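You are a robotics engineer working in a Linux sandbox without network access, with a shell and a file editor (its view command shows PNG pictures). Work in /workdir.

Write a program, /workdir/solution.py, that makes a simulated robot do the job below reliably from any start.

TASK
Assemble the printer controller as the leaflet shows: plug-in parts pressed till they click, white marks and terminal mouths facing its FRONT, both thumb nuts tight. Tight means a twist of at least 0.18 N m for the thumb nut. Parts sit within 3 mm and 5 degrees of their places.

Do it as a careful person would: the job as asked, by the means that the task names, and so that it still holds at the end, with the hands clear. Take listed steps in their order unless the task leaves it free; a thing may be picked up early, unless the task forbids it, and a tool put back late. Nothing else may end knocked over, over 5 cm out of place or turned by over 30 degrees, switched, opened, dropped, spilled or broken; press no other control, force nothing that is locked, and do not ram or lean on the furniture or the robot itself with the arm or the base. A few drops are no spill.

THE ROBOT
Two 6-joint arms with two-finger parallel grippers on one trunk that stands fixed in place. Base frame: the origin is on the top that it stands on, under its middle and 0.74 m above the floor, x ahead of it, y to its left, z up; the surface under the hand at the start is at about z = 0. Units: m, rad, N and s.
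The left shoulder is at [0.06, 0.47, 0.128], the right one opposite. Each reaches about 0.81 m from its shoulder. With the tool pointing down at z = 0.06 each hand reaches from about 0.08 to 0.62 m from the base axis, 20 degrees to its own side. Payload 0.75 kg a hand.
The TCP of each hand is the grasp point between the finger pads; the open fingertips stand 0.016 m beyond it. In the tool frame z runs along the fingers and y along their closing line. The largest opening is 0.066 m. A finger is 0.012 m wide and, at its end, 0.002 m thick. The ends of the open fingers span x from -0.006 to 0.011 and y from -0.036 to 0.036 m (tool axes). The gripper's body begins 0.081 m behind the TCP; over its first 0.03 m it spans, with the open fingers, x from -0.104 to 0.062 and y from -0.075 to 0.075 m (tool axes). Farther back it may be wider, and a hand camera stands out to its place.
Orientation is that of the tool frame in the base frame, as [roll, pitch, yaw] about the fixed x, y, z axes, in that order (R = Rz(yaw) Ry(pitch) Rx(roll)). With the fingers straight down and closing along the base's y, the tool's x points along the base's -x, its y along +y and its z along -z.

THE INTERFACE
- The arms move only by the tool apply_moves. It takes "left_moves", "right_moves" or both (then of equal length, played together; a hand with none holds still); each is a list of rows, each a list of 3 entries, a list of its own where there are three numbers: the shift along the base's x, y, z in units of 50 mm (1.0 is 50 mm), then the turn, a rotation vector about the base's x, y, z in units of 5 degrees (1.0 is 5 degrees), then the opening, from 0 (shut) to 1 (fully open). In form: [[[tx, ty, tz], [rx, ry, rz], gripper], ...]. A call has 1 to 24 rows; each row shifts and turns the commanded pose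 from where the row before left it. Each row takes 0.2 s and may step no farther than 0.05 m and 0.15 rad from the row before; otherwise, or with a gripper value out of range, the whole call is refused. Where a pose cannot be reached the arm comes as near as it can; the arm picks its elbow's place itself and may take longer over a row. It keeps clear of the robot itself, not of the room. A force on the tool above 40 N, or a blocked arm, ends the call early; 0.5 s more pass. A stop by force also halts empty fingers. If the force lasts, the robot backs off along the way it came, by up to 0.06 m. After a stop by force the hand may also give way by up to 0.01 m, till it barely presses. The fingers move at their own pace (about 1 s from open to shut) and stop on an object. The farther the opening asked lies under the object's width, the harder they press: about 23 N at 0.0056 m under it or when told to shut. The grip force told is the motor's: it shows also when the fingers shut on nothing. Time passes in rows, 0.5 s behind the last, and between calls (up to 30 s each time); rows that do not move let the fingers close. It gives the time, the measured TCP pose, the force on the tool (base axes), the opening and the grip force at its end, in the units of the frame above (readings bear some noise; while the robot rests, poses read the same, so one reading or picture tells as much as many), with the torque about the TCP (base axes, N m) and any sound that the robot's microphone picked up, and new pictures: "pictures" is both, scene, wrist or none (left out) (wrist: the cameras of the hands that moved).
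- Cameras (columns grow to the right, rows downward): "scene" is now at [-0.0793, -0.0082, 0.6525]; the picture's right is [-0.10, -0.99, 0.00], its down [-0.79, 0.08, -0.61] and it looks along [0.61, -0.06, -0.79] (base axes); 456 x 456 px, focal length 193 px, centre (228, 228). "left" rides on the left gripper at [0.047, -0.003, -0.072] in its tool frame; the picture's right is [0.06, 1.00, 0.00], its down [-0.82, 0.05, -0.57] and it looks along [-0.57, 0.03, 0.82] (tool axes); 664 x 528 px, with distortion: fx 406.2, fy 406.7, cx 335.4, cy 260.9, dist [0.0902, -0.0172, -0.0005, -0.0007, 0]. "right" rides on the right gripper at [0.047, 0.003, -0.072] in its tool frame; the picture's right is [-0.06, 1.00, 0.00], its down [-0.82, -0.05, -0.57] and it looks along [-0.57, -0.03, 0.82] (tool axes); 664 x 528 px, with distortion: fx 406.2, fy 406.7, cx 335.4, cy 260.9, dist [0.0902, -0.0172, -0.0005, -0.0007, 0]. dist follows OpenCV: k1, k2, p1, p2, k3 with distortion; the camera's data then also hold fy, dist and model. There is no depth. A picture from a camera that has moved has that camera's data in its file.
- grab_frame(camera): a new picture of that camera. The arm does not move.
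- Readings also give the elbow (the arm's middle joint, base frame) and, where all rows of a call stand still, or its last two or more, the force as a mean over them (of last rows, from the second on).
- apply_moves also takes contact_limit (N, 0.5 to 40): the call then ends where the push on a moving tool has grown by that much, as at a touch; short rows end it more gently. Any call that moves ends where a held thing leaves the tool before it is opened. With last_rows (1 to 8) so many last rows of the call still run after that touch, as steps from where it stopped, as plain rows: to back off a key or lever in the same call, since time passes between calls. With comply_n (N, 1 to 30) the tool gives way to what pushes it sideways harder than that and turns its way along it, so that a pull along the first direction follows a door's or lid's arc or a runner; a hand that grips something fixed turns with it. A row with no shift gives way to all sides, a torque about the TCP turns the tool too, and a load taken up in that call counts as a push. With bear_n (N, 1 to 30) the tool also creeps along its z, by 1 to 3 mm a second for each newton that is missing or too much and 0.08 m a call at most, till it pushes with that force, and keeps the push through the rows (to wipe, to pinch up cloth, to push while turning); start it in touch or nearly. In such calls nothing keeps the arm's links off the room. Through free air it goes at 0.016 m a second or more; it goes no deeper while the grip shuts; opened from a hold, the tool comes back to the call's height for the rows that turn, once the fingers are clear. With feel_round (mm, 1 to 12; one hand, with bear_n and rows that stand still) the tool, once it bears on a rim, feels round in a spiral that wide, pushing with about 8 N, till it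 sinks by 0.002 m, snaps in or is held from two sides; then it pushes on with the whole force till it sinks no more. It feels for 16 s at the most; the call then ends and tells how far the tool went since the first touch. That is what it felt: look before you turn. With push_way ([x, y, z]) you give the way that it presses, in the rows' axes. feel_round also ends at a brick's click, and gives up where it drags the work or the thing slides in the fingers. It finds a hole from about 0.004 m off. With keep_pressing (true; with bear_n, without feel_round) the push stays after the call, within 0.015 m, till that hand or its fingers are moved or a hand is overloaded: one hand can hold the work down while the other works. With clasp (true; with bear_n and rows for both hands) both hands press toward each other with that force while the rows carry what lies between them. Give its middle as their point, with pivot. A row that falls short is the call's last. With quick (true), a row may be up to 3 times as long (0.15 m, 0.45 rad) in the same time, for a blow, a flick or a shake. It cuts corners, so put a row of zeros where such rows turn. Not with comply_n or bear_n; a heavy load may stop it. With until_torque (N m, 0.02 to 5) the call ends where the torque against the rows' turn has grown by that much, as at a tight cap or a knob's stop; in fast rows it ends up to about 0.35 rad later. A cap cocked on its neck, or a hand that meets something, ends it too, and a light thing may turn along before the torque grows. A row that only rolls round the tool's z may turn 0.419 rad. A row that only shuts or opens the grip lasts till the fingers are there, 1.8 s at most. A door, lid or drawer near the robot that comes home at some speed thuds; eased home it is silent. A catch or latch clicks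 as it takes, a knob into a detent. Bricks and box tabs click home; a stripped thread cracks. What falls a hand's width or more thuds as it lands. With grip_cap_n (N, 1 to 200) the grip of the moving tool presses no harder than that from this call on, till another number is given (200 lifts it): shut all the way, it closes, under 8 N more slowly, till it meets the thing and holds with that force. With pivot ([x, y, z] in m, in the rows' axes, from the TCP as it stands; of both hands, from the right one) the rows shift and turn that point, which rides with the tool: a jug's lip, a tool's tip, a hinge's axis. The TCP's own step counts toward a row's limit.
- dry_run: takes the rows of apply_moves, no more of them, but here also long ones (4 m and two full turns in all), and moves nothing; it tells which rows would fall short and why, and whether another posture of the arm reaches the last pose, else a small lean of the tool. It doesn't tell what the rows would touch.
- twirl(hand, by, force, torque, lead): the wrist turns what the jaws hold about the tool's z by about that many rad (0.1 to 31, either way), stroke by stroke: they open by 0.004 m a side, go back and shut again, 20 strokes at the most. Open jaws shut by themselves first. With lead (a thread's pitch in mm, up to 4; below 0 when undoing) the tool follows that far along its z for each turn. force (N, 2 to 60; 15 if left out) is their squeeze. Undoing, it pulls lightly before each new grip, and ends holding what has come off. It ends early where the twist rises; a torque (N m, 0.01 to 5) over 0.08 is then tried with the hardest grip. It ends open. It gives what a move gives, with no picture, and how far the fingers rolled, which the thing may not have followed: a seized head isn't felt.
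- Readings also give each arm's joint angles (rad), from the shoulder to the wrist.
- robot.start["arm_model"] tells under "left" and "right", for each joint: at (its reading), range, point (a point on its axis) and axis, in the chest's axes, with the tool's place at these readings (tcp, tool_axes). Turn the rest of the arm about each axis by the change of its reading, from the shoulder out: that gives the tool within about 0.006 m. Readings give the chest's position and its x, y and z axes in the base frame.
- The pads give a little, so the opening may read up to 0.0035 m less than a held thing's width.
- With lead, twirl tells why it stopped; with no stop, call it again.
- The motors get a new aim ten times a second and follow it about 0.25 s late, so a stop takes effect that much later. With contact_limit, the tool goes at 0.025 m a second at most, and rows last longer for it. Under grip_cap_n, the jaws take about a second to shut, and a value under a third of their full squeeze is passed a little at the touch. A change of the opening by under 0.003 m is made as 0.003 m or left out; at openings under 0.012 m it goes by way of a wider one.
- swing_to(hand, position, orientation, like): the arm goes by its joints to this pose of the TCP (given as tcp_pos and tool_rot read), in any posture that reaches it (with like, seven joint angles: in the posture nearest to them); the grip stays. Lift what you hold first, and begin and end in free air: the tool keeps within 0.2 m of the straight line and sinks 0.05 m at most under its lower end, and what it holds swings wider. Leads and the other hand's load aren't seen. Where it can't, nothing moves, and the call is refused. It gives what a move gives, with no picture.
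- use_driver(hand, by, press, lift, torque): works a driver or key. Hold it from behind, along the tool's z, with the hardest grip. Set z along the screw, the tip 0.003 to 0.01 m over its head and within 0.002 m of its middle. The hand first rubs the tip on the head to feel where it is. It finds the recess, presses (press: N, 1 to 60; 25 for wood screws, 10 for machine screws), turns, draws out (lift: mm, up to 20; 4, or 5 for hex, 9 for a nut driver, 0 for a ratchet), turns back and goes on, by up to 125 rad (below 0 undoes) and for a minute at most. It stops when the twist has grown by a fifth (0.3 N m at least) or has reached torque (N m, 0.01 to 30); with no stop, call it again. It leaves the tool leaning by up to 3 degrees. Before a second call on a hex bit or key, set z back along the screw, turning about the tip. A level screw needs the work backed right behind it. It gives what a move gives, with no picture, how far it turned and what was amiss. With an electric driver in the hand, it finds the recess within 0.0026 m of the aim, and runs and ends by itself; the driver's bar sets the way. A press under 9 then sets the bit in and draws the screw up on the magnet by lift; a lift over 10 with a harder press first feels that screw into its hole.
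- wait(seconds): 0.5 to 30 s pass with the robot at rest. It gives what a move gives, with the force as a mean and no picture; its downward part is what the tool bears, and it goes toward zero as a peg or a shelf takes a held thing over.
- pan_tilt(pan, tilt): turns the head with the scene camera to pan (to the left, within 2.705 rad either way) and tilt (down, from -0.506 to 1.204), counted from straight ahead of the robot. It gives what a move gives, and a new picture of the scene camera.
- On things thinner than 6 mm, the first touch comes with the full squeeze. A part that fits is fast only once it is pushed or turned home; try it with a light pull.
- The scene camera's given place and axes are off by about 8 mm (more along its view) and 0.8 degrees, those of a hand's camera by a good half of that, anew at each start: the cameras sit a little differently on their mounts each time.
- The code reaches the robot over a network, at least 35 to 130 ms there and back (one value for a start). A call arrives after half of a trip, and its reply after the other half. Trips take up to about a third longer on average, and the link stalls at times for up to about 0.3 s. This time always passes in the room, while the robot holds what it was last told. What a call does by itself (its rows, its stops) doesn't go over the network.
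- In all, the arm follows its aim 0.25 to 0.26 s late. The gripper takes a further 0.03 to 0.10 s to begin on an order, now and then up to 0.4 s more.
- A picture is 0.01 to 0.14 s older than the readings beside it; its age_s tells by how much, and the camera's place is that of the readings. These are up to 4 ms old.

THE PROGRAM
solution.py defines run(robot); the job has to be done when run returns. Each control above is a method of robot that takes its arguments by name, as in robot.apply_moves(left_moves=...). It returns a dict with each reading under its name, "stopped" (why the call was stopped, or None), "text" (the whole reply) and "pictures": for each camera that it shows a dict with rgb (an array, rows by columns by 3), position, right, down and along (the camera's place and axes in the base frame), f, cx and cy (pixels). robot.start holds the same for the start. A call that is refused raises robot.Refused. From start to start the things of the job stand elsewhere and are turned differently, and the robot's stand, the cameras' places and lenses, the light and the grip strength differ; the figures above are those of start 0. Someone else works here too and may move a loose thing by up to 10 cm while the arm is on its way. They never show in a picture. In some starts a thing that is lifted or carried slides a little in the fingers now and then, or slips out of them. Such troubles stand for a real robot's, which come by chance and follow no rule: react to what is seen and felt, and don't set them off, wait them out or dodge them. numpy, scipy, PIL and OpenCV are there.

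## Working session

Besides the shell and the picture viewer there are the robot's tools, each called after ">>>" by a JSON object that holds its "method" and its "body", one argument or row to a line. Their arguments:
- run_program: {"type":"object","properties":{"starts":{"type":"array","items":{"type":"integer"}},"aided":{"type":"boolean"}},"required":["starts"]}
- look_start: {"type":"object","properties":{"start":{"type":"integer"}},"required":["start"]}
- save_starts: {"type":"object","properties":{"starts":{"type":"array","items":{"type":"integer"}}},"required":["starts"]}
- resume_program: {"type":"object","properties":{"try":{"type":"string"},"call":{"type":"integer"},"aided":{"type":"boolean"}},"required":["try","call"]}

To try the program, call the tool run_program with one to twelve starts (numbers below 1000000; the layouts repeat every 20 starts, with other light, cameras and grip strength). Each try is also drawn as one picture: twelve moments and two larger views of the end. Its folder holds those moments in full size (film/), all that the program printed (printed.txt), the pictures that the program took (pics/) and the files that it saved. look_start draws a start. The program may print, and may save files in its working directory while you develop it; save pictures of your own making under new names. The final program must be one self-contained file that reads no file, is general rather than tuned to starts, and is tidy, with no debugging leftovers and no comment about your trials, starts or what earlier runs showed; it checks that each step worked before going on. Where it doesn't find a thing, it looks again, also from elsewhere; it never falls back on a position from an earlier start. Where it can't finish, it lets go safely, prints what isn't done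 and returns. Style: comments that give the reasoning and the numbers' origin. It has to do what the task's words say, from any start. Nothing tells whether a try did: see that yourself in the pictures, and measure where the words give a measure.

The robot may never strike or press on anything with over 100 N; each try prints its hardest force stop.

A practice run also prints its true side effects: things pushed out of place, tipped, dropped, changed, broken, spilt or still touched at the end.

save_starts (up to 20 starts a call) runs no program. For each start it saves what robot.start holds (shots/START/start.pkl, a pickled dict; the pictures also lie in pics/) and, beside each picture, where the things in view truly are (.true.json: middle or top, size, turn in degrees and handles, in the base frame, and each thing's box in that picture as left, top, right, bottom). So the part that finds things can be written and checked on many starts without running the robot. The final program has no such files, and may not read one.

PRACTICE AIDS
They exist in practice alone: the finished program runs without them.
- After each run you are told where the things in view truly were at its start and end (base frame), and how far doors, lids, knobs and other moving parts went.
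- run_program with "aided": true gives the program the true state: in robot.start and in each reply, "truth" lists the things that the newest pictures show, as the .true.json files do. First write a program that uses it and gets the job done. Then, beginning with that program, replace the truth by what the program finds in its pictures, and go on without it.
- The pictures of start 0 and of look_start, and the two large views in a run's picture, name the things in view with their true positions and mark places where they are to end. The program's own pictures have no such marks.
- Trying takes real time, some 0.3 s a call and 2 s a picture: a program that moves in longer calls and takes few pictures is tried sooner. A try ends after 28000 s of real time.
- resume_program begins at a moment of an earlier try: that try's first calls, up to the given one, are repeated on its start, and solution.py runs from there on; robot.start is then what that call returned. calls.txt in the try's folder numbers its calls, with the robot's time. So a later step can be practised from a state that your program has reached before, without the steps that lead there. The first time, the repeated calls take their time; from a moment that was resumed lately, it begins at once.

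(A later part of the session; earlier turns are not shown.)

```bash
cd /workdir && ls -la src dev && wc -l src/*.py
```

```text
dev:
total 440
drwxr-xr-x 4 agent agent  4096 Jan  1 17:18 .
drwxr-xr-x 8 agent agent  4096 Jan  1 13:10 ..
-rw-r--r-- 1 agent agent  4922 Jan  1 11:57 Ms1.pkl
-rw-r--r-- 1 agent agent  4922 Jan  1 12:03 Msk1.pkl
-rw-r--r-- 1 agent agent  1230 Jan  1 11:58 Pboard.pkl
-rw-r--r-- 1 agent agent   602 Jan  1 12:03 Pkit.pkl
drwxr-xr-x 2 agent agent  4096 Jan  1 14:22 __pycache__
-rw-r--r-- 1 agent agent  2625 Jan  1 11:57 ba0.py
-rw-r--r-- 1 agent agent  3857 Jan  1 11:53 base0.py
-rw-r--r-- 1 agent agent  1410 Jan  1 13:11 c1.py
-rw-r--r-- 1 agent agent  4486 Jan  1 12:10 cal0.py
-rw-r--r-- 1 agent agent  1606 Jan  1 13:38 cal10.pkl
-rw-r--r-- 1 agent agent  1606 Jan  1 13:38 cal13.pkl
-rw-r--r-- 1 agent agent  1606 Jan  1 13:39 cal16.pkl
-rw-r--r-- 1 agent agent  1606 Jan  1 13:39 cal18.pkl
-rw-r--r-- 1 agent agent  1606 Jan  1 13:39 cal19.pkl
-rw-r--r-- 1 agent agent  1606 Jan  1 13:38 cal2.pkl
-rw-r--r-- 1 agent agent  1606 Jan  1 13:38 cal4.pkl
-rw-r--r-- 1 agent agent  1606 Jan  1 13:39 cal5.pkl
-rw-r--r-- 1 agent agent  1606 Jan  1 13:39 cal6.pkl
-rw-r--r-- 1 agent agent  1606 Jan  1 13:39 cal8.pkl
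-rw-r--r-- 1 agent agent  1586 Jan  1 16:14 ck.py
drwxr-xr-x 2 agent agent  4096 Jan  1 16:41 ckpt
-rw-r--r-- 1 agent agent  1025 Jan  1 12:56 e1.py
-rw-r--r-- 1 agent agent   673 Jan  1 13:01 e2.py
-rw-r--r-- 1 agent agent 50396 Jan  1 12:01 err.pkl
-rw-r--r-- 1 agent agent  1015 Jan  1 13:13 f1.py
-rw-r--r-- 1 agent agent  3130 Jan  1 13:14 f2.py
-rw-r--r-- 1 agent agent  1193 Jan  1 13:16 f3.py
-rw-r--r-- 1 agent agent   562 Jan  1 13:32 g1.py
-rw-r--r-- 1 agent agent  1382 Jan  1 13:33 g2.py
-rw-r--r-- 1 agent agent   356 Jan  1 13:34 g3.py
-rw-r--r-- 1 agent agent   756 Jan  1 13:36 g4.py
-rw-r--r-- 1 agent agent  7797 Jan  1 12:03 geo0.py
-rw-r--r-- 1 agent agent  2571 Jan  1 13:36 h1.py
-rw-r--r-- 1 agent agent   357 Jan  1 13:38 h2.py
-rw-r--r-- 1 agent agent   254 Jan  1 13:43 h3.py
-rw-r--r-- 1 agent agent  1397 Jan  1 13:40 h4.py
-rw-r--r-- 1 agent agent   390 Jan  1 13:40 h5.py
-rw-r--r-- 1 agent agent  1328 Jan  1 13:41 h6.py
-rw-r--r-- 1 agent agent  1571 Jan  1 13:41 h7.py
-rw-r--r-- 1 agent agent  1795 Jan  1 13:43 h8.py
-rw-r--r-- 1 agent agent   120 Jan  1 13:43 h9.py
-rw-r--r-- 1 agent agent   914 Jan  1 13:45 k1.py
-rw-r--r-- 1 agent agent  1274 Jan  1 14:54 k2.py
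-rw-r--r-- 1 agent agent  5072 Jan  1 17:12 lib.py
-rw-r--r-- 1 agent agent   723 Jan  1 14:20 mk.py
-rw-r--r-- 1 agent agent  5988 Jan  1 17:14 old_models.py
-rw-r--r-- 1 agent agent   686 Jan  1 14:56 p1.py
-rw-r--r-- 1 agent agent  1912 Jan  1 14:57 p2.py
-rw-r--r-- 1 agent agent  1030 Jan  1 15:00 p3.py
-rw-r--r-- 1 agent agent   657 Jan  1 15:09 p4.py
-rw-r--r-- 1 agent agent  1842 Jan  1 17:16 p5.py
-rw-r--r-- 1 agent agent   916 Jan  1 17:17 p6.py
-rw-r--r-- 1 agent agent   982 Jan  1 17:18 p7.py
-rw-r--r-- 1 agent agent   684 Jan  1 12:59 plot.py
-rw-r--r-- 1 agent agent   716 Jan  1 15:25 q1.py
-rw-r--r-- 1 agent agent  1116 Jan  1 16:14 q10.py
-rw-r--r-- 1 agent agent   380 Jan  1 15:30 q2.py
-rw-r--r-- 1 agent agent  1191 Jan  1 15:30 q3.py
-rw-r--r-- 1 agent agent  1148 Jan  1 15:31 q4.py
-rw-r--r-- 1 agent agent   457 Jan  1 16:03 q5.py
-rw-r--r-- 1 agent agent   698 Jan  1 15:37 q6.py
-rw-r--r-- 1 agent agent   360 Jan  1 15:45 q7.py
-rw-r--r-- 1 agent agent   797 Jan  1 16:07 q8.py
-rw-r--r-- 1 agent agent   271 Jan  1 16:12 q9.py
-rw-r--r-- 1 agent agent   289 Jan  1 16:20 r1.py
-rw-r--r-- 1 agent agent   682 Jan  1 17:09 r2.py
-rw-r--r-- 1 agent agent  1227 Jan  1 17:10 r3.py
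-rw-r--r-- 1 agent agent   812 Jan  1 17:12 r4.py
-rw-r--r-- 1 agent agent   464 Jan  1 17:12 r5.py
-rw-r--r-- 1 agent agent  1534 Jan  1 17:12 r6.py
-rw-r--r-- 1 agent agent  1179 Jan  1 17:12 r7.py
-rw-r--r-- 1 agent agent   657 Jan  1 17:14 r8.py
-rw-r--r-- 1 agent agent  1999 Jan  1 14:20 rec.py
-rw-r--r-- 1 agent agent  1364 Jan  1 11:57 t1.py
-rw-r--r-- 1 agent agent  2006 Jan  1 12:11 t10.py
-rw-r--r-- 1 agent agent   763 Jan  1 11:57 t2.py
-rw-r--r-- 1 agent agent  1594 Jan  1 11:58 t3.py
-rw-r--r-- 1 agent agent  1496 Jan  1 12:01 t4.py
-rw-r--r-- 1 agent agent  1316 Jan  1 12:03 t5.py
-rw-r--r-- 1 agent agent   811 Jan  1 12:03 t6.py
-rw-r--r-- 1 agent agent   915 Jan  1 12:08 t7.py
-rw-r--r-- 1 agent agent  1163 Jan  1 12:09 t8.py
-rw-r--r-- 1 agent agent  2889 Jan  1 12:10 t9.py
-rw-r--r-- 1 agent agent  1739 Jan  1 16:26 tv.py
-rw-r--r-- 1 agent agent  2560 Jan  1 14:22 x1.py
-rw-r--r-- 1 agent agent   545 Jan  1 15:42 x2.py
-rw-r--r-- 1 agent agent   846 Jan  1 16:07 x3.py
-rw-r--r-- 1 agent agent   664 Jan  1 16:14 x4.py
-rw-r--r-- 1 agent agent   292 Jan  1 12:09 xl1.pkl
-rw-r--r-- 1 agent agent   292 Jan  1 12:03 xr1.pkl

src:
total 148
drwxr-xr-x 2 agent agent  4096 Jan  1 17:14 .
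drwxr-xr-x 8 agent agent  4096 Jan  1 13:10 ..
-rw-r--r-- 1 agent agent  4128 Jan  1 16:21 a_math.py
-rw-r--r-- 1 agent agent  6344 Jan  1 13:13 b_solid.py
-rw-r--r-- 1 agent agent  4934 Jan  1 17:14 c_models.py
-rw-r--r-- 1 agent agent 10765 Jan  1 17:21 d_view.py
-rw-r--r-- 1 agent agent  3547 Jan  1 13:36 e_overview.py
-rw-r--r-- 1 agent agent  6329 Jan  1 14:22 f_calibration.py
-rw-r--r-- 1 agent agent  4221 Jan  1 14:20 g_room.py
-rw-r--r-- 1 agent agent  9951 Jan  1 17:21 h_arm.py
-rw-r--r-- 1 agent agent 16728 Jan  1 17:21 i_parts.py
-rw-r--r-- 1 agent agent  8247 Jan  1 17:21 j_grasps.py
-rw-r--r-- 1 agent agent 13249 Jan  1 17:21 k_bench.py
-rw-r--r-- 1 agent agent 20909 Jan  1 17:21 m_job.py
   129 src/a_math.py
   123 src/b_solid.py
    83 src/c_models.py
   228 src/d_view.py
    69 src/e_overview.py
   133 src/f_calibration.py
    84 src/g_room.py
   189 src/h_arm.py
   306 src/i_parts.py
   154 src/j_grasps.py
   228 src/k_bench.py
   409 src/m_job.py
  2135 total
```

```bash
cd /workdir && cat src/m_job.py
```

```text
# -------------------------------------------------------------------- job

class Seat:
    """A part's place: x, y and z in mm from the middle of the board's top.

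    entry is how far above that the part first meets the socket's rim or the stud's end.
    """

    def __init__(self, kind, x, y, z, entry):
        self.kind, self.on_board, self.entry = kind, pose(p=np.array([x, y, z]) * MM), entry * MM


BOARD_ON_CHASSIS = pose(p=.016 * Z)
# In the leaflet's order. The red fuse goes before the blue one, which would be in the leaning hand's way.
SEATS = ([Seat(MAIN_BOARD, 0, 0, 0, 52)] + [Seat(DRIVER, *socket, 1.5, 5.5) for socket in DRIVER_SOCKETS]
         + [Seat(RED_FUSE, *RED_SOCKET, 1.5, 6), Seat(BLUE_FUSE, *BLUE_SOCKET, 1.5, 6), Seat(MODULE, *MODULE_SOCKET, 1.5, 5.5)]
         + [Seat(TERMINAL, *socket, .8, 6.7) for socket in TERMINAL_SOCKETS]
         + [Seat(PILLAR, *stud, 0, 50) for stud in STUDS] + [Seat(FAN_BRIDGE, 0, 40, 34, 16)]
         + [Seat(NUT, *stud, 38, 12) for stud in STUDS])
LARGE = {MAIN_BOARD: "board", FAN_BRIDGE: "bridge"}
CATCH = 3 * MM      # a plug sinks freely into its socket till it is this far from home


class Job(Bench):
    """The assembly, seat by seat. Each move begins with a fresh look, so any of them can simply be done again."""

    def __init__(self, robot):
        super().__init__(robot)
        self.done = []
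        self.move = None        # the move whose part is in the fingers
        self.focus = None       # the kind and the place last worked on: where to look after a mishap
        self.presses = 0        # full presses on the present seat

    # ---- seeing

    def place_of(self, seat):
        """Sockets are where the board has come to lie; the studs belong to the chassis."""
        board = self.mounted[0][1] if seat.kind in PLUGS else BOARD_ON_CHASSIS
        return self.places["chassis"] @ board @ seat.on_board

    def sight_seat(self, seat, shots):
        """The seat's pose as these pictures have it, which takes in the small errors of the arm that took them.

        The board has some play in the chassis, so only the one that bears the seat is fitted.
        """
        chassis, whole = self.places["chassis"], self.solid_of("chassis")
        leeway = (.005, .005, .001, .003, .003, .03)
        fit = Fit(whole, shots, chassis, (12, 8, 5, 3), leeway)
        trace("chassis", T=fit.T, T0=chassis, agreed=fit.agreed, count=fit.count)  #dev
        if fit.count < 150:     # hidden by what the hand holds
            return self.place_of(seat)
        if fit.agreed < .35:
            raise Trouble("the chassis is not where it was")
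        things = [(CHASSIS, np.eye(4))] + [(kind.pieces, T) for kind, T in self.mounted]
        bearer = int(seat.kind in PLUGS)
        solid = Solid([piece for k, (pieces, T) in enumerate(things) for piece in moved(pieces, T, None if k == bearer else UNSURE)], 1.2)
        fine = Fit(solid, shots, fit.T, (4, 3, 2), (.001, .001, .0004, .002, .002, .005))
        trace("chassis", T=fine.T, T0=fit.T, agreed=fine.agreed, count=fine.count)  #dev
        self.places["chassis"] = flat(*fit.T[:2, 3], KIT_TOP, yaw_of(fit.T))
        return (fine.T if fine.count > 100 and fine.agreed > .5 else fit.T) @ inv(self.places["chassis"]) @ self.place_of(seat)

    def choose(self, kind):
        """A loose part of this kind, freshly seen from near by; best the one last handled."""
        if kind in LARGE:
            return Part(kind, self.find_again(LARGE[kind], self.places[LARGE[kind]][:3, 3]))
        searches = self.searches(kind)
        for _ in range(60):
            known = [part for part in self.parts if part.kind is kind]
            if known:
                part = max(known, key=lambda part: part.agreed + part.worth / 2 - part.tilt / 4 + self.urgency(part))
                part = part if part is self.standing else self.inspect(part.middle, kind)
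                if part:
                    return part
            elif next(searches, False) is False:
                break
        raise Hopeless(f"no {kind.name} is to be found")

    def urgency(self, part):
        """A part that lies on the board goes first, then one that was just put down; one that gave trouble goes last."""
        on_board = (abs(app(inv(self.places["chassis"]), part.middle)[:2]) < [.1, .066]).all()
        return 4 * on_board + sum(worth for point, worth in self.handled if norm(point - part.middle) < .02)

    def see_held(self, thorough=False):
        """Update the part's pose in the fingers; returns the picture without the part's pixels.

        Between the pads it can only have slid, or turned about the closing line. The
        hand's own aim is trusted for as long as the picture bears it out.
        """
        move = self.move
        arm, solid, shot = move.arm, move.kind.solid, move.arm.look()
        if arm.width < move.width - 4 * MM:
            raise Trouble(f"the {move.kind.name} has slipped")
        view = copy.copy(shot)
        view.T = arm.mount
        fit = near = Fit(solid, [view], move.held, (8, 5, 3, 2), (.0007, .0005, .0007, .015, .04, .015), TIP)
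        if thorough or near.agreed < move.agreed - .1:
            slides = grid([-.004, 0, .004], [0], [-.005, 0, .005], [0], np.arange(-30, 31, 15) * DEG, [0])
            starts = [nudge(move.held, slide, TIP) for slide in slides]
            best = max((Fit(solid, [view], T, (14, 10, 6, 4), (.003, .0005, .003, .015, .15, .015), TIP) for T in starts),
                       key=lambda fit: fit.merit)
            best = Fit(solid, [view], best.T, (4, 3, 2), (.001, .0005, .001, .015, .05, .015), TIP)
            fit = best if best.agreed > near.agreed + .08 and best.count > .6 * near.count else near
        trace("held", T=fit.T, T0=move.held, agreed=fit.agreed, count=fit.count, width=arm.width, near=near.agreed)  #dev
        if fit.agreed < .3:
            raise Trouble(f"it is unclear how the {move.kind.name} sits in the fingers")
        change = gap_between(fit.T, move.held, TIP)
        if thorough or norm(change[:3]) > .4 * MM or norm(change[3:]) > 2 * DEG:
            move.held, move.agreed = fit.T, fit.agreed
        shot.hide(move.kind.pieces, inv(arm.mount) @ fit.T)
        arm.load = app(move.held, move.kind.skin)
        return shot

    # ---- taking and putting

    def backed_off(self, move, tool, by):
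        """The tool pose drawn back along the fingers till their ends are this far short of the part."""
        points = app(move.held, move.kind.skin)
        return tool @ pose(p=(points[norm(points[:, :2]) < .025, 2].min() - TIP[2] - by) * Z)

    def grip(self, part, move):
        """Go to the part, look once more, since it may have been moved meanwhile, and close on it."""
        arm, kind = move.arm, move.kind
        self.make_way_for(arm)
        arm.opening = move.width + 2 * move.gap
        arm.travel(self.room(), arm.joints_for(self.backed_off(move, move.start @ move.grasp, .02)))
        fit = Fit(kind.solid, [arm.look()], move.start, (6, 4, 3, 2), (.0007, .02))
        trace("before", T=fit.T, T0=move.start, agreed=fit.agreed, count=fit.count)  #dev
        if fit.agreed < .35:
            raise Trouble(f"the {kind.name} is not where it was")
        tool = fit.T @ move.grasp
        near = self.backed_off(move, tool, .004)
        arm.slide_to(near, .006)
        arm.settle(near, up=3 * MM)
        for T in blend(near, tool, [.6, 1]):
            arm.slide_to(T, .004)
        arm.settle(tool, side=1.2 * MM, tries=5)
        miss = gap_between(inv(arm.tool) @ fit.T, move.held, TIP)
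        arm.set_opening(0)
        trace("gripped", width=arm.width, due=move.width, slip=miss)  #dev
        # The pads give, so the opening reads about 1 mm under the part's width.
        if abs(arm.width + MM - move.width) > 2.5 * MM or norm(miss[:3]) > 5 * MM:
            self.let_go(move, move.gap)
            raise Trouble(f"the fingers missed the {kind.name}")
        move.held = nudge(move.held, miss * [1, 0, 1, 0, 1, 0], TIP)
        arm.load, self.move = app(move.held, kind.skin), move
        self.parts = [other for other in self.parts if other is not part]
        self.absent = LARGE.get(kind)

    def let_go(self, move, gap):
        arm = move.arm
        arm.set_opening(max(move.width, arm.width) + 2 * gap)
        arm.load, self.move = np.zeros((0, 3)), None
        arm.slide_to(self.backed_off(move, arm.tool, .006), .005)

    def best_end(self, ends, extra=0):
        """Of these poses of the part, the one that suits the hand best as it now holds it; None if none will do."""
        move = self.move
        tools = ends @ inv(move.held)
        cost = (hand_cost(self.room(), tools, np.full(len(ends), move.width + 2 * RELEASE_GAP)) + reach_cost(move.arm, tools)
                + extra - .3 * (norm(gap_between(ends, move.end, move.end[:3, 3])[:, 3:]) < .1))
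        return cost.argmin() if np.isfinite(cost.min()) else None

    def somewhere(self):
        """Where to put the held part down if it can't go where it was meant to."""
        move = self.move
        if move.kind in LARGE:
            return move.start
        rests = [(release, 1 - tipping + tilt) for rest, tipping in move.kind.rests for release, tilt in move.kind.releases(rest, tipping)]
        rests.append((move.kind.on_floor((move.arm.tool @ move.held)[:3, :3]), 3))
        rests.append((move.kind.on_floor(DOWN @ move.held[:3, :3]), 4))
        places = [flat(*spot, yaw) for spot in self.spots() for yaw in np.arange(12) * 30 * DEG]
        ends = np.array([place @ rest for place in places for rest, _ in rests])
        k = self.best_end(ends, np.tile([cost for _, cost in rests], len(places)))
        return move.start if k is None else ends[k]

    def set_down(self, end, watching=True):
        move = self.move
        arm = move.arm
        arm.travel(self.room(), arm.joints_for(shifted(end, .025 * Z) @ inv(move.held)))
        if watching:
            self.see_held()
            if self.best_end(end[None]) is None:
                raise Trouble(f"the {move.kind.name} has turned in the fingers")
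        tool = end @ inv(move.held)
        arm.slide_to(shifted(tool, .006 * Z), .005)
        arm.settle(shifted(tool, .005 * Z), side=2 * MM, up=2 * MM)
        arm.slide_to(shifted(tool, -MM * Z), .002)
        arm.settle(shifted(tool, -.5 * MM * Z), side=2 * MM, tries=3)
        self.let_go(move, GAPS[0])
        self.leave(move.kind, end)
        self.handled.append((app(end, move.kind.middle), 2))
        arm.withdraw(self.room())

    def leave(self, kind, T):
        """Note that a part now lies loose about here."""
        self.focus = kind, app(T, kind.middle)
        if kind in LARGE:
            self.places[LARGE[kind]], self.absent = T, None
        else:
            self.parts.append(Part(kind, T))

    # ---- seating

    def line_up(self, seat):
        """Bring the part just over its seat, looking at both on the way down; returns the part's pose when seated."""
        move, place = self.move, self.place_of(seat)
        arm, turn = move.arm, None
        # The first look is from above the studs' ends, in case the chassis has been moved.
        for height in (max(.056 - seat.on_board[2, 3], seat.entry + .012), seat.entry + .004, seat.entry + .004):
            held, k = move.held, self.best_end(place @ move.kind.turns)
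            if k is None:
                raise Trouble(f"the {move.kind.name} cannot be seated as it is held")
            first, turn, move.end = turn is None, move.kind.turns[k], place @ move.kind.turns[k]
            tools = shifted(move.end, np.linspace(height, seat.entry + .004, 8)[:, None] * Z) @ inv(held)
            tool = tools[usable(arm.joints_for(tools), -.1).argmax()]
            if norm(tool[:3, 3] - arm.tool[:3, 3]) > .005 or first:
                arm.travel(self.room(), arm.joints_for(tool))
            if not first:
                arm.settle(tool, held[:3, 3], up=1.5 * MM)
            seen = self.sight_seat(seat, [self.see_held()])
            shift, place = norm(seen[:3, 3] - place[:3, 3]), seen
            if not first and move.held is held and shift < 2 * MM:
                break
        return place @ turn

    def height_over(self, end, what):
        move = self.move
        trace("state", what=what, T=inv(pose(self.places["chassis"][:3, :3], end[:3, 3])) @ move.arm.tool @ move.held @ inv(end) @ pose(self.places["chassis"][:3, :3], end[:3, 3]), text=move.arm.reply["text"], stopped=move.arm.reply["stopped"])  #dev
        return (move.arm.tool @ move.held)[2, 3] - end[2, 3]

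    def press(self):
        """Press a plug till it snaps home; at most 25 N are needed, and the robot stops at 40 N."""
        arm = self.move.arm
        self.presses += 1
        for _ in range(2):
            if not arm.snaps:
                arm.bear(28, rows=12)
                self.height_over(self.move.end, "pressed")  #dev
        arm.bear(2)
        self.height_over(self.move.end, "eased")  #dev

    def enter(self, seat):
        """Lower the part into its socket or onto its stud; whether it went in."""
        move = self.move
        arm, end = move.arm, self.line_up(seat)
        move.end, tool = end, shifted(end, (seat.entry + .002) * Z) @ inv(move.held)
        lower_end = app(inv(end @ inv(move.held)), app(end, move.kind.middle) * [1, 1, 0] + end[2, 3] * Z)
        arm.settle(tool, lower_end, side=.4 * MM, tries=10)
        self.height_over(end, "hover")
        arm.slide_to(shifted(tool, -.006 * Z), .002)
        self.height_over(end, "lowered")
        if seat.kind is NUT:
            arm.bear(4, rows=6)
            self.height_over(end, "borne")
            return True
        # On the rim it would stay at the entry, but for the hand's give of about 0.1 mm a newton.
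        inside = seat.entry - (1.7 * MM if seat.kind in PLUGS else 3.5 * MM)
        for options in ({"rows": 6}, {"feel_round": 2.5}):
            if self.height_over(end, "at") > inside - MM:
                arm.bear(5, **options)
            if self.height_over(end, "borne") < inside or arm.snaps:
                return True
        return False

    def insert(self, seat):
        move = self.move
        arm, kind = move.arm, move.kind
        for _ in range(3):
            if self.enter(seat):
                lean = angle(arm.tool[:3, 2], -Z)
                if kind not in PLUGS or lean > PRESSING_LEAN + 3 * DEG:
                    break
                self.press()
                if arm.snaps or self.height_over(move.end, "after") < CATCH + MM:
                    break
            arm.withdraw(self.room())
            self.see_held(True)
        else:
            raise Trouble(f"the {kind.name} does not go in")
        if kind is NUT:
            self.screw_down()
        elif kind not in PLUGS:
            arm.slide_to(shifted(arm.tool, -(self.height_over(move.end, "on") - 2 * MM) * Z), .004)
            arm.bear(4, rows=6)
            self.height_over(move.end, "down")

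    def screw_down(self):
        arm = self.move.arm
        for _ in range(6):
            arm.note(self.robot.twirl(hand=arm.side, by=25, lead=1, torque=.3))
            arm.slack, arm.opening = np.zeros(6), arm.width
            self.height_over(self.move.end, "twirled")
            arm.look()  #dev
            if "twist" in arm.reply["text"] or self.height_over(self.move.end, "x") < -2 * MM:
                break
        self.tight = True

    def check(self, seat, snapped):
        """Whether the part that was just let go sits in its seat. If not, it is noted as a loose one."""
        kind, nominal = seat.kind, self.place_of(seat)
        shots = self.close_shots(app(nominal, kind.middle), 2, .2 if kind in LARGE else .14)
        clear = [copy.copy(shot) for shot in shots]
        for shot in clear:
            shot.hide(kind.pieces, inv(shot.T) @ nominal, 5)
        place = self.sight_seat(seat, clear)
        lifts = (0, CATCH, seat.entry) if kind in PLUGS else (0, .004, seat.entry)
        fit = max((Fit(kind.solid, shots, shifted(place, lift * Z), (8, 5, 3, 2), (.002, .05)) for lift in lifts), key=lambda fit: fit.merit)
        off = app(inv(place), app(fit.T, kind.middle)) - kind.middle
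        trace("result", T=inv(place) @ fit.T, agreed=fit.agreed, off=off)  #dev
        level = fit.agreed > .4 and norm(off[:2]) < 2.5 * MM and kind.apart(fit.T, place) < 5 * DEG
        if kind in PLUGS:
            seated = snapped or level and off[2] < MM and self.presses > 2
        else:
            seated = level and off[2] < 2 * MM and (kind is not NUT or self.tight)
        if seated:
            self.mounted.append((kind, inv(self.places["chassis"]) @ (
                self.place_of(seat) @ inv(place) @ flat(*fit.T[:2, 3], place[2, 3], yaw_of(fit.T)) if kind in LARGE else self.place_of(seat))))
            if kind in LARGE:
                del self.places[LARGE[kind]]
            self.absent = None
            return True
        self.leave(kind, fit.T if fit.agreed > .4 else shifted(place, seat.entry * Z))
        if fit.agreed <= .4:
            raise Trouble(f"the {kind.name} is not in its seat")
        self.standing = self.parts[-1] if kind not in LARGE else None
        return False

    def stands_in(self, part, seat):
        place = self.place_of(seat)
        off = app(inv(place), part.middle) - part.kind.middle
        return norm(off[:2]) < 3.5 * MM and off[2] < seat.entry - .5 * MM and part.kind.apart(part.T, place) < 20 * DEG

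    def advance(self, seat, doubt):
        """Make one move toward filling this seat; whether it is filled then."""
        kind = seat.kind
        part, self.standing = self.choose(kind), None
        self.focus, started = (kind, part.middle), kind in PLUGS + [NUT] and self.stands_in(part, seat)
        move = plan_move(list(self.arms.values()), self.room([part, LARGE.get(kind)]), part, self.place_of(seat),
                         [] if started else self.spots(), doubt)
        if move is None:
            raise Trouble(f"there is no way to take the {kind.name}")
        trace("move", name=kind.name, cost=move.cost, side=move.arm.side, start=move.start, end=move.end, grasp=move.grasp, final=move.final, gap=move.gap, width=move.width, tilt=part.tilt)  #dev
        arm = move.arm
        self.grip(part, move)
        arm.snaps = 0
        if started:
            self.screw_down() if kind is NUT else self.press()
        else:
            arm.slide_to(shifted(arm.tool, .02 * Z), .005)
            arm.withdraw(self.room())
            self.see_held(True)
            if not move.final:
                self.set_down(move.end)
                return False
            self.insert(seat)
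        self.let_go(move, RELEASE_GAP)
        self.focus = kind, app(move.end, kind.middle)
        room = Room([(kind.pieces, shifted(move.end, CATCH * Z))], self.room())
        arm.withdraw(room)
        return self.check(seat, arm.snaps > 0)

    def recover(self):
        """After a mishap: get clear, empty the hand, and look again at all that may have changed."""
        move = self.move
        if move and move.arm.width < 2 * MM:
            move.arm.load, self.move = np.zeros((0, 3)), None
            self.leave(move.kind, flat(*(move.arm.tool @ move.held)[:2, 3], move.start[2, 3], yaw_of(move.arm.tool @ move.held)))
        for arm in self.arms.values():
            arm.withdraw(self.room())
        self.find_again("chassis", self.places["chassis"][:3, 3])
        if self.move:
            self.make_way_for(move.arm)
            try:
                self.see_held(True)
            except Trouble:
                pass    # it is put down as it was last seen
            self.set_down(self.somewhere(), False)
        elif self.focus and self.focus[0] not in LARGE:
            self.handled.append((self.focus[1], -.5))
            self.look_round(self.focus[1])

    def fill(self, seat):
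        self.presses, self.tight, self.handled, self.standing = 0, False, [], None
        troubles, troubled = 0, False
        for _ in range(14):
            try:
                if troubled:
                    self.recover()
                    troubled = False
                if self.advance(seat, .5 * troubles):
                    return self.done.append(seat)
            except (Trouble, self.robot.Refused) as trouble:
                print(f"{seat.kind.name}: {trouble}")
                trace("trouble", text=str(trouble))  #dev
                troubles, troubled = troubles + 1, True
        raise Hopeless(f"the {seat.kind.name} could not be seated")

    def prepare(self):
        self.look_over()
        shots = self.calibrate()
        self.survey(*self.USUAL, shots=[shot for shot in shots if shot.arm is self.right])

    def finish(self):
        """Leave the hands empty and clear."""
        for arm in self.arms.values():
            arm.withdraw(self.room())
            self.park(arm)
```

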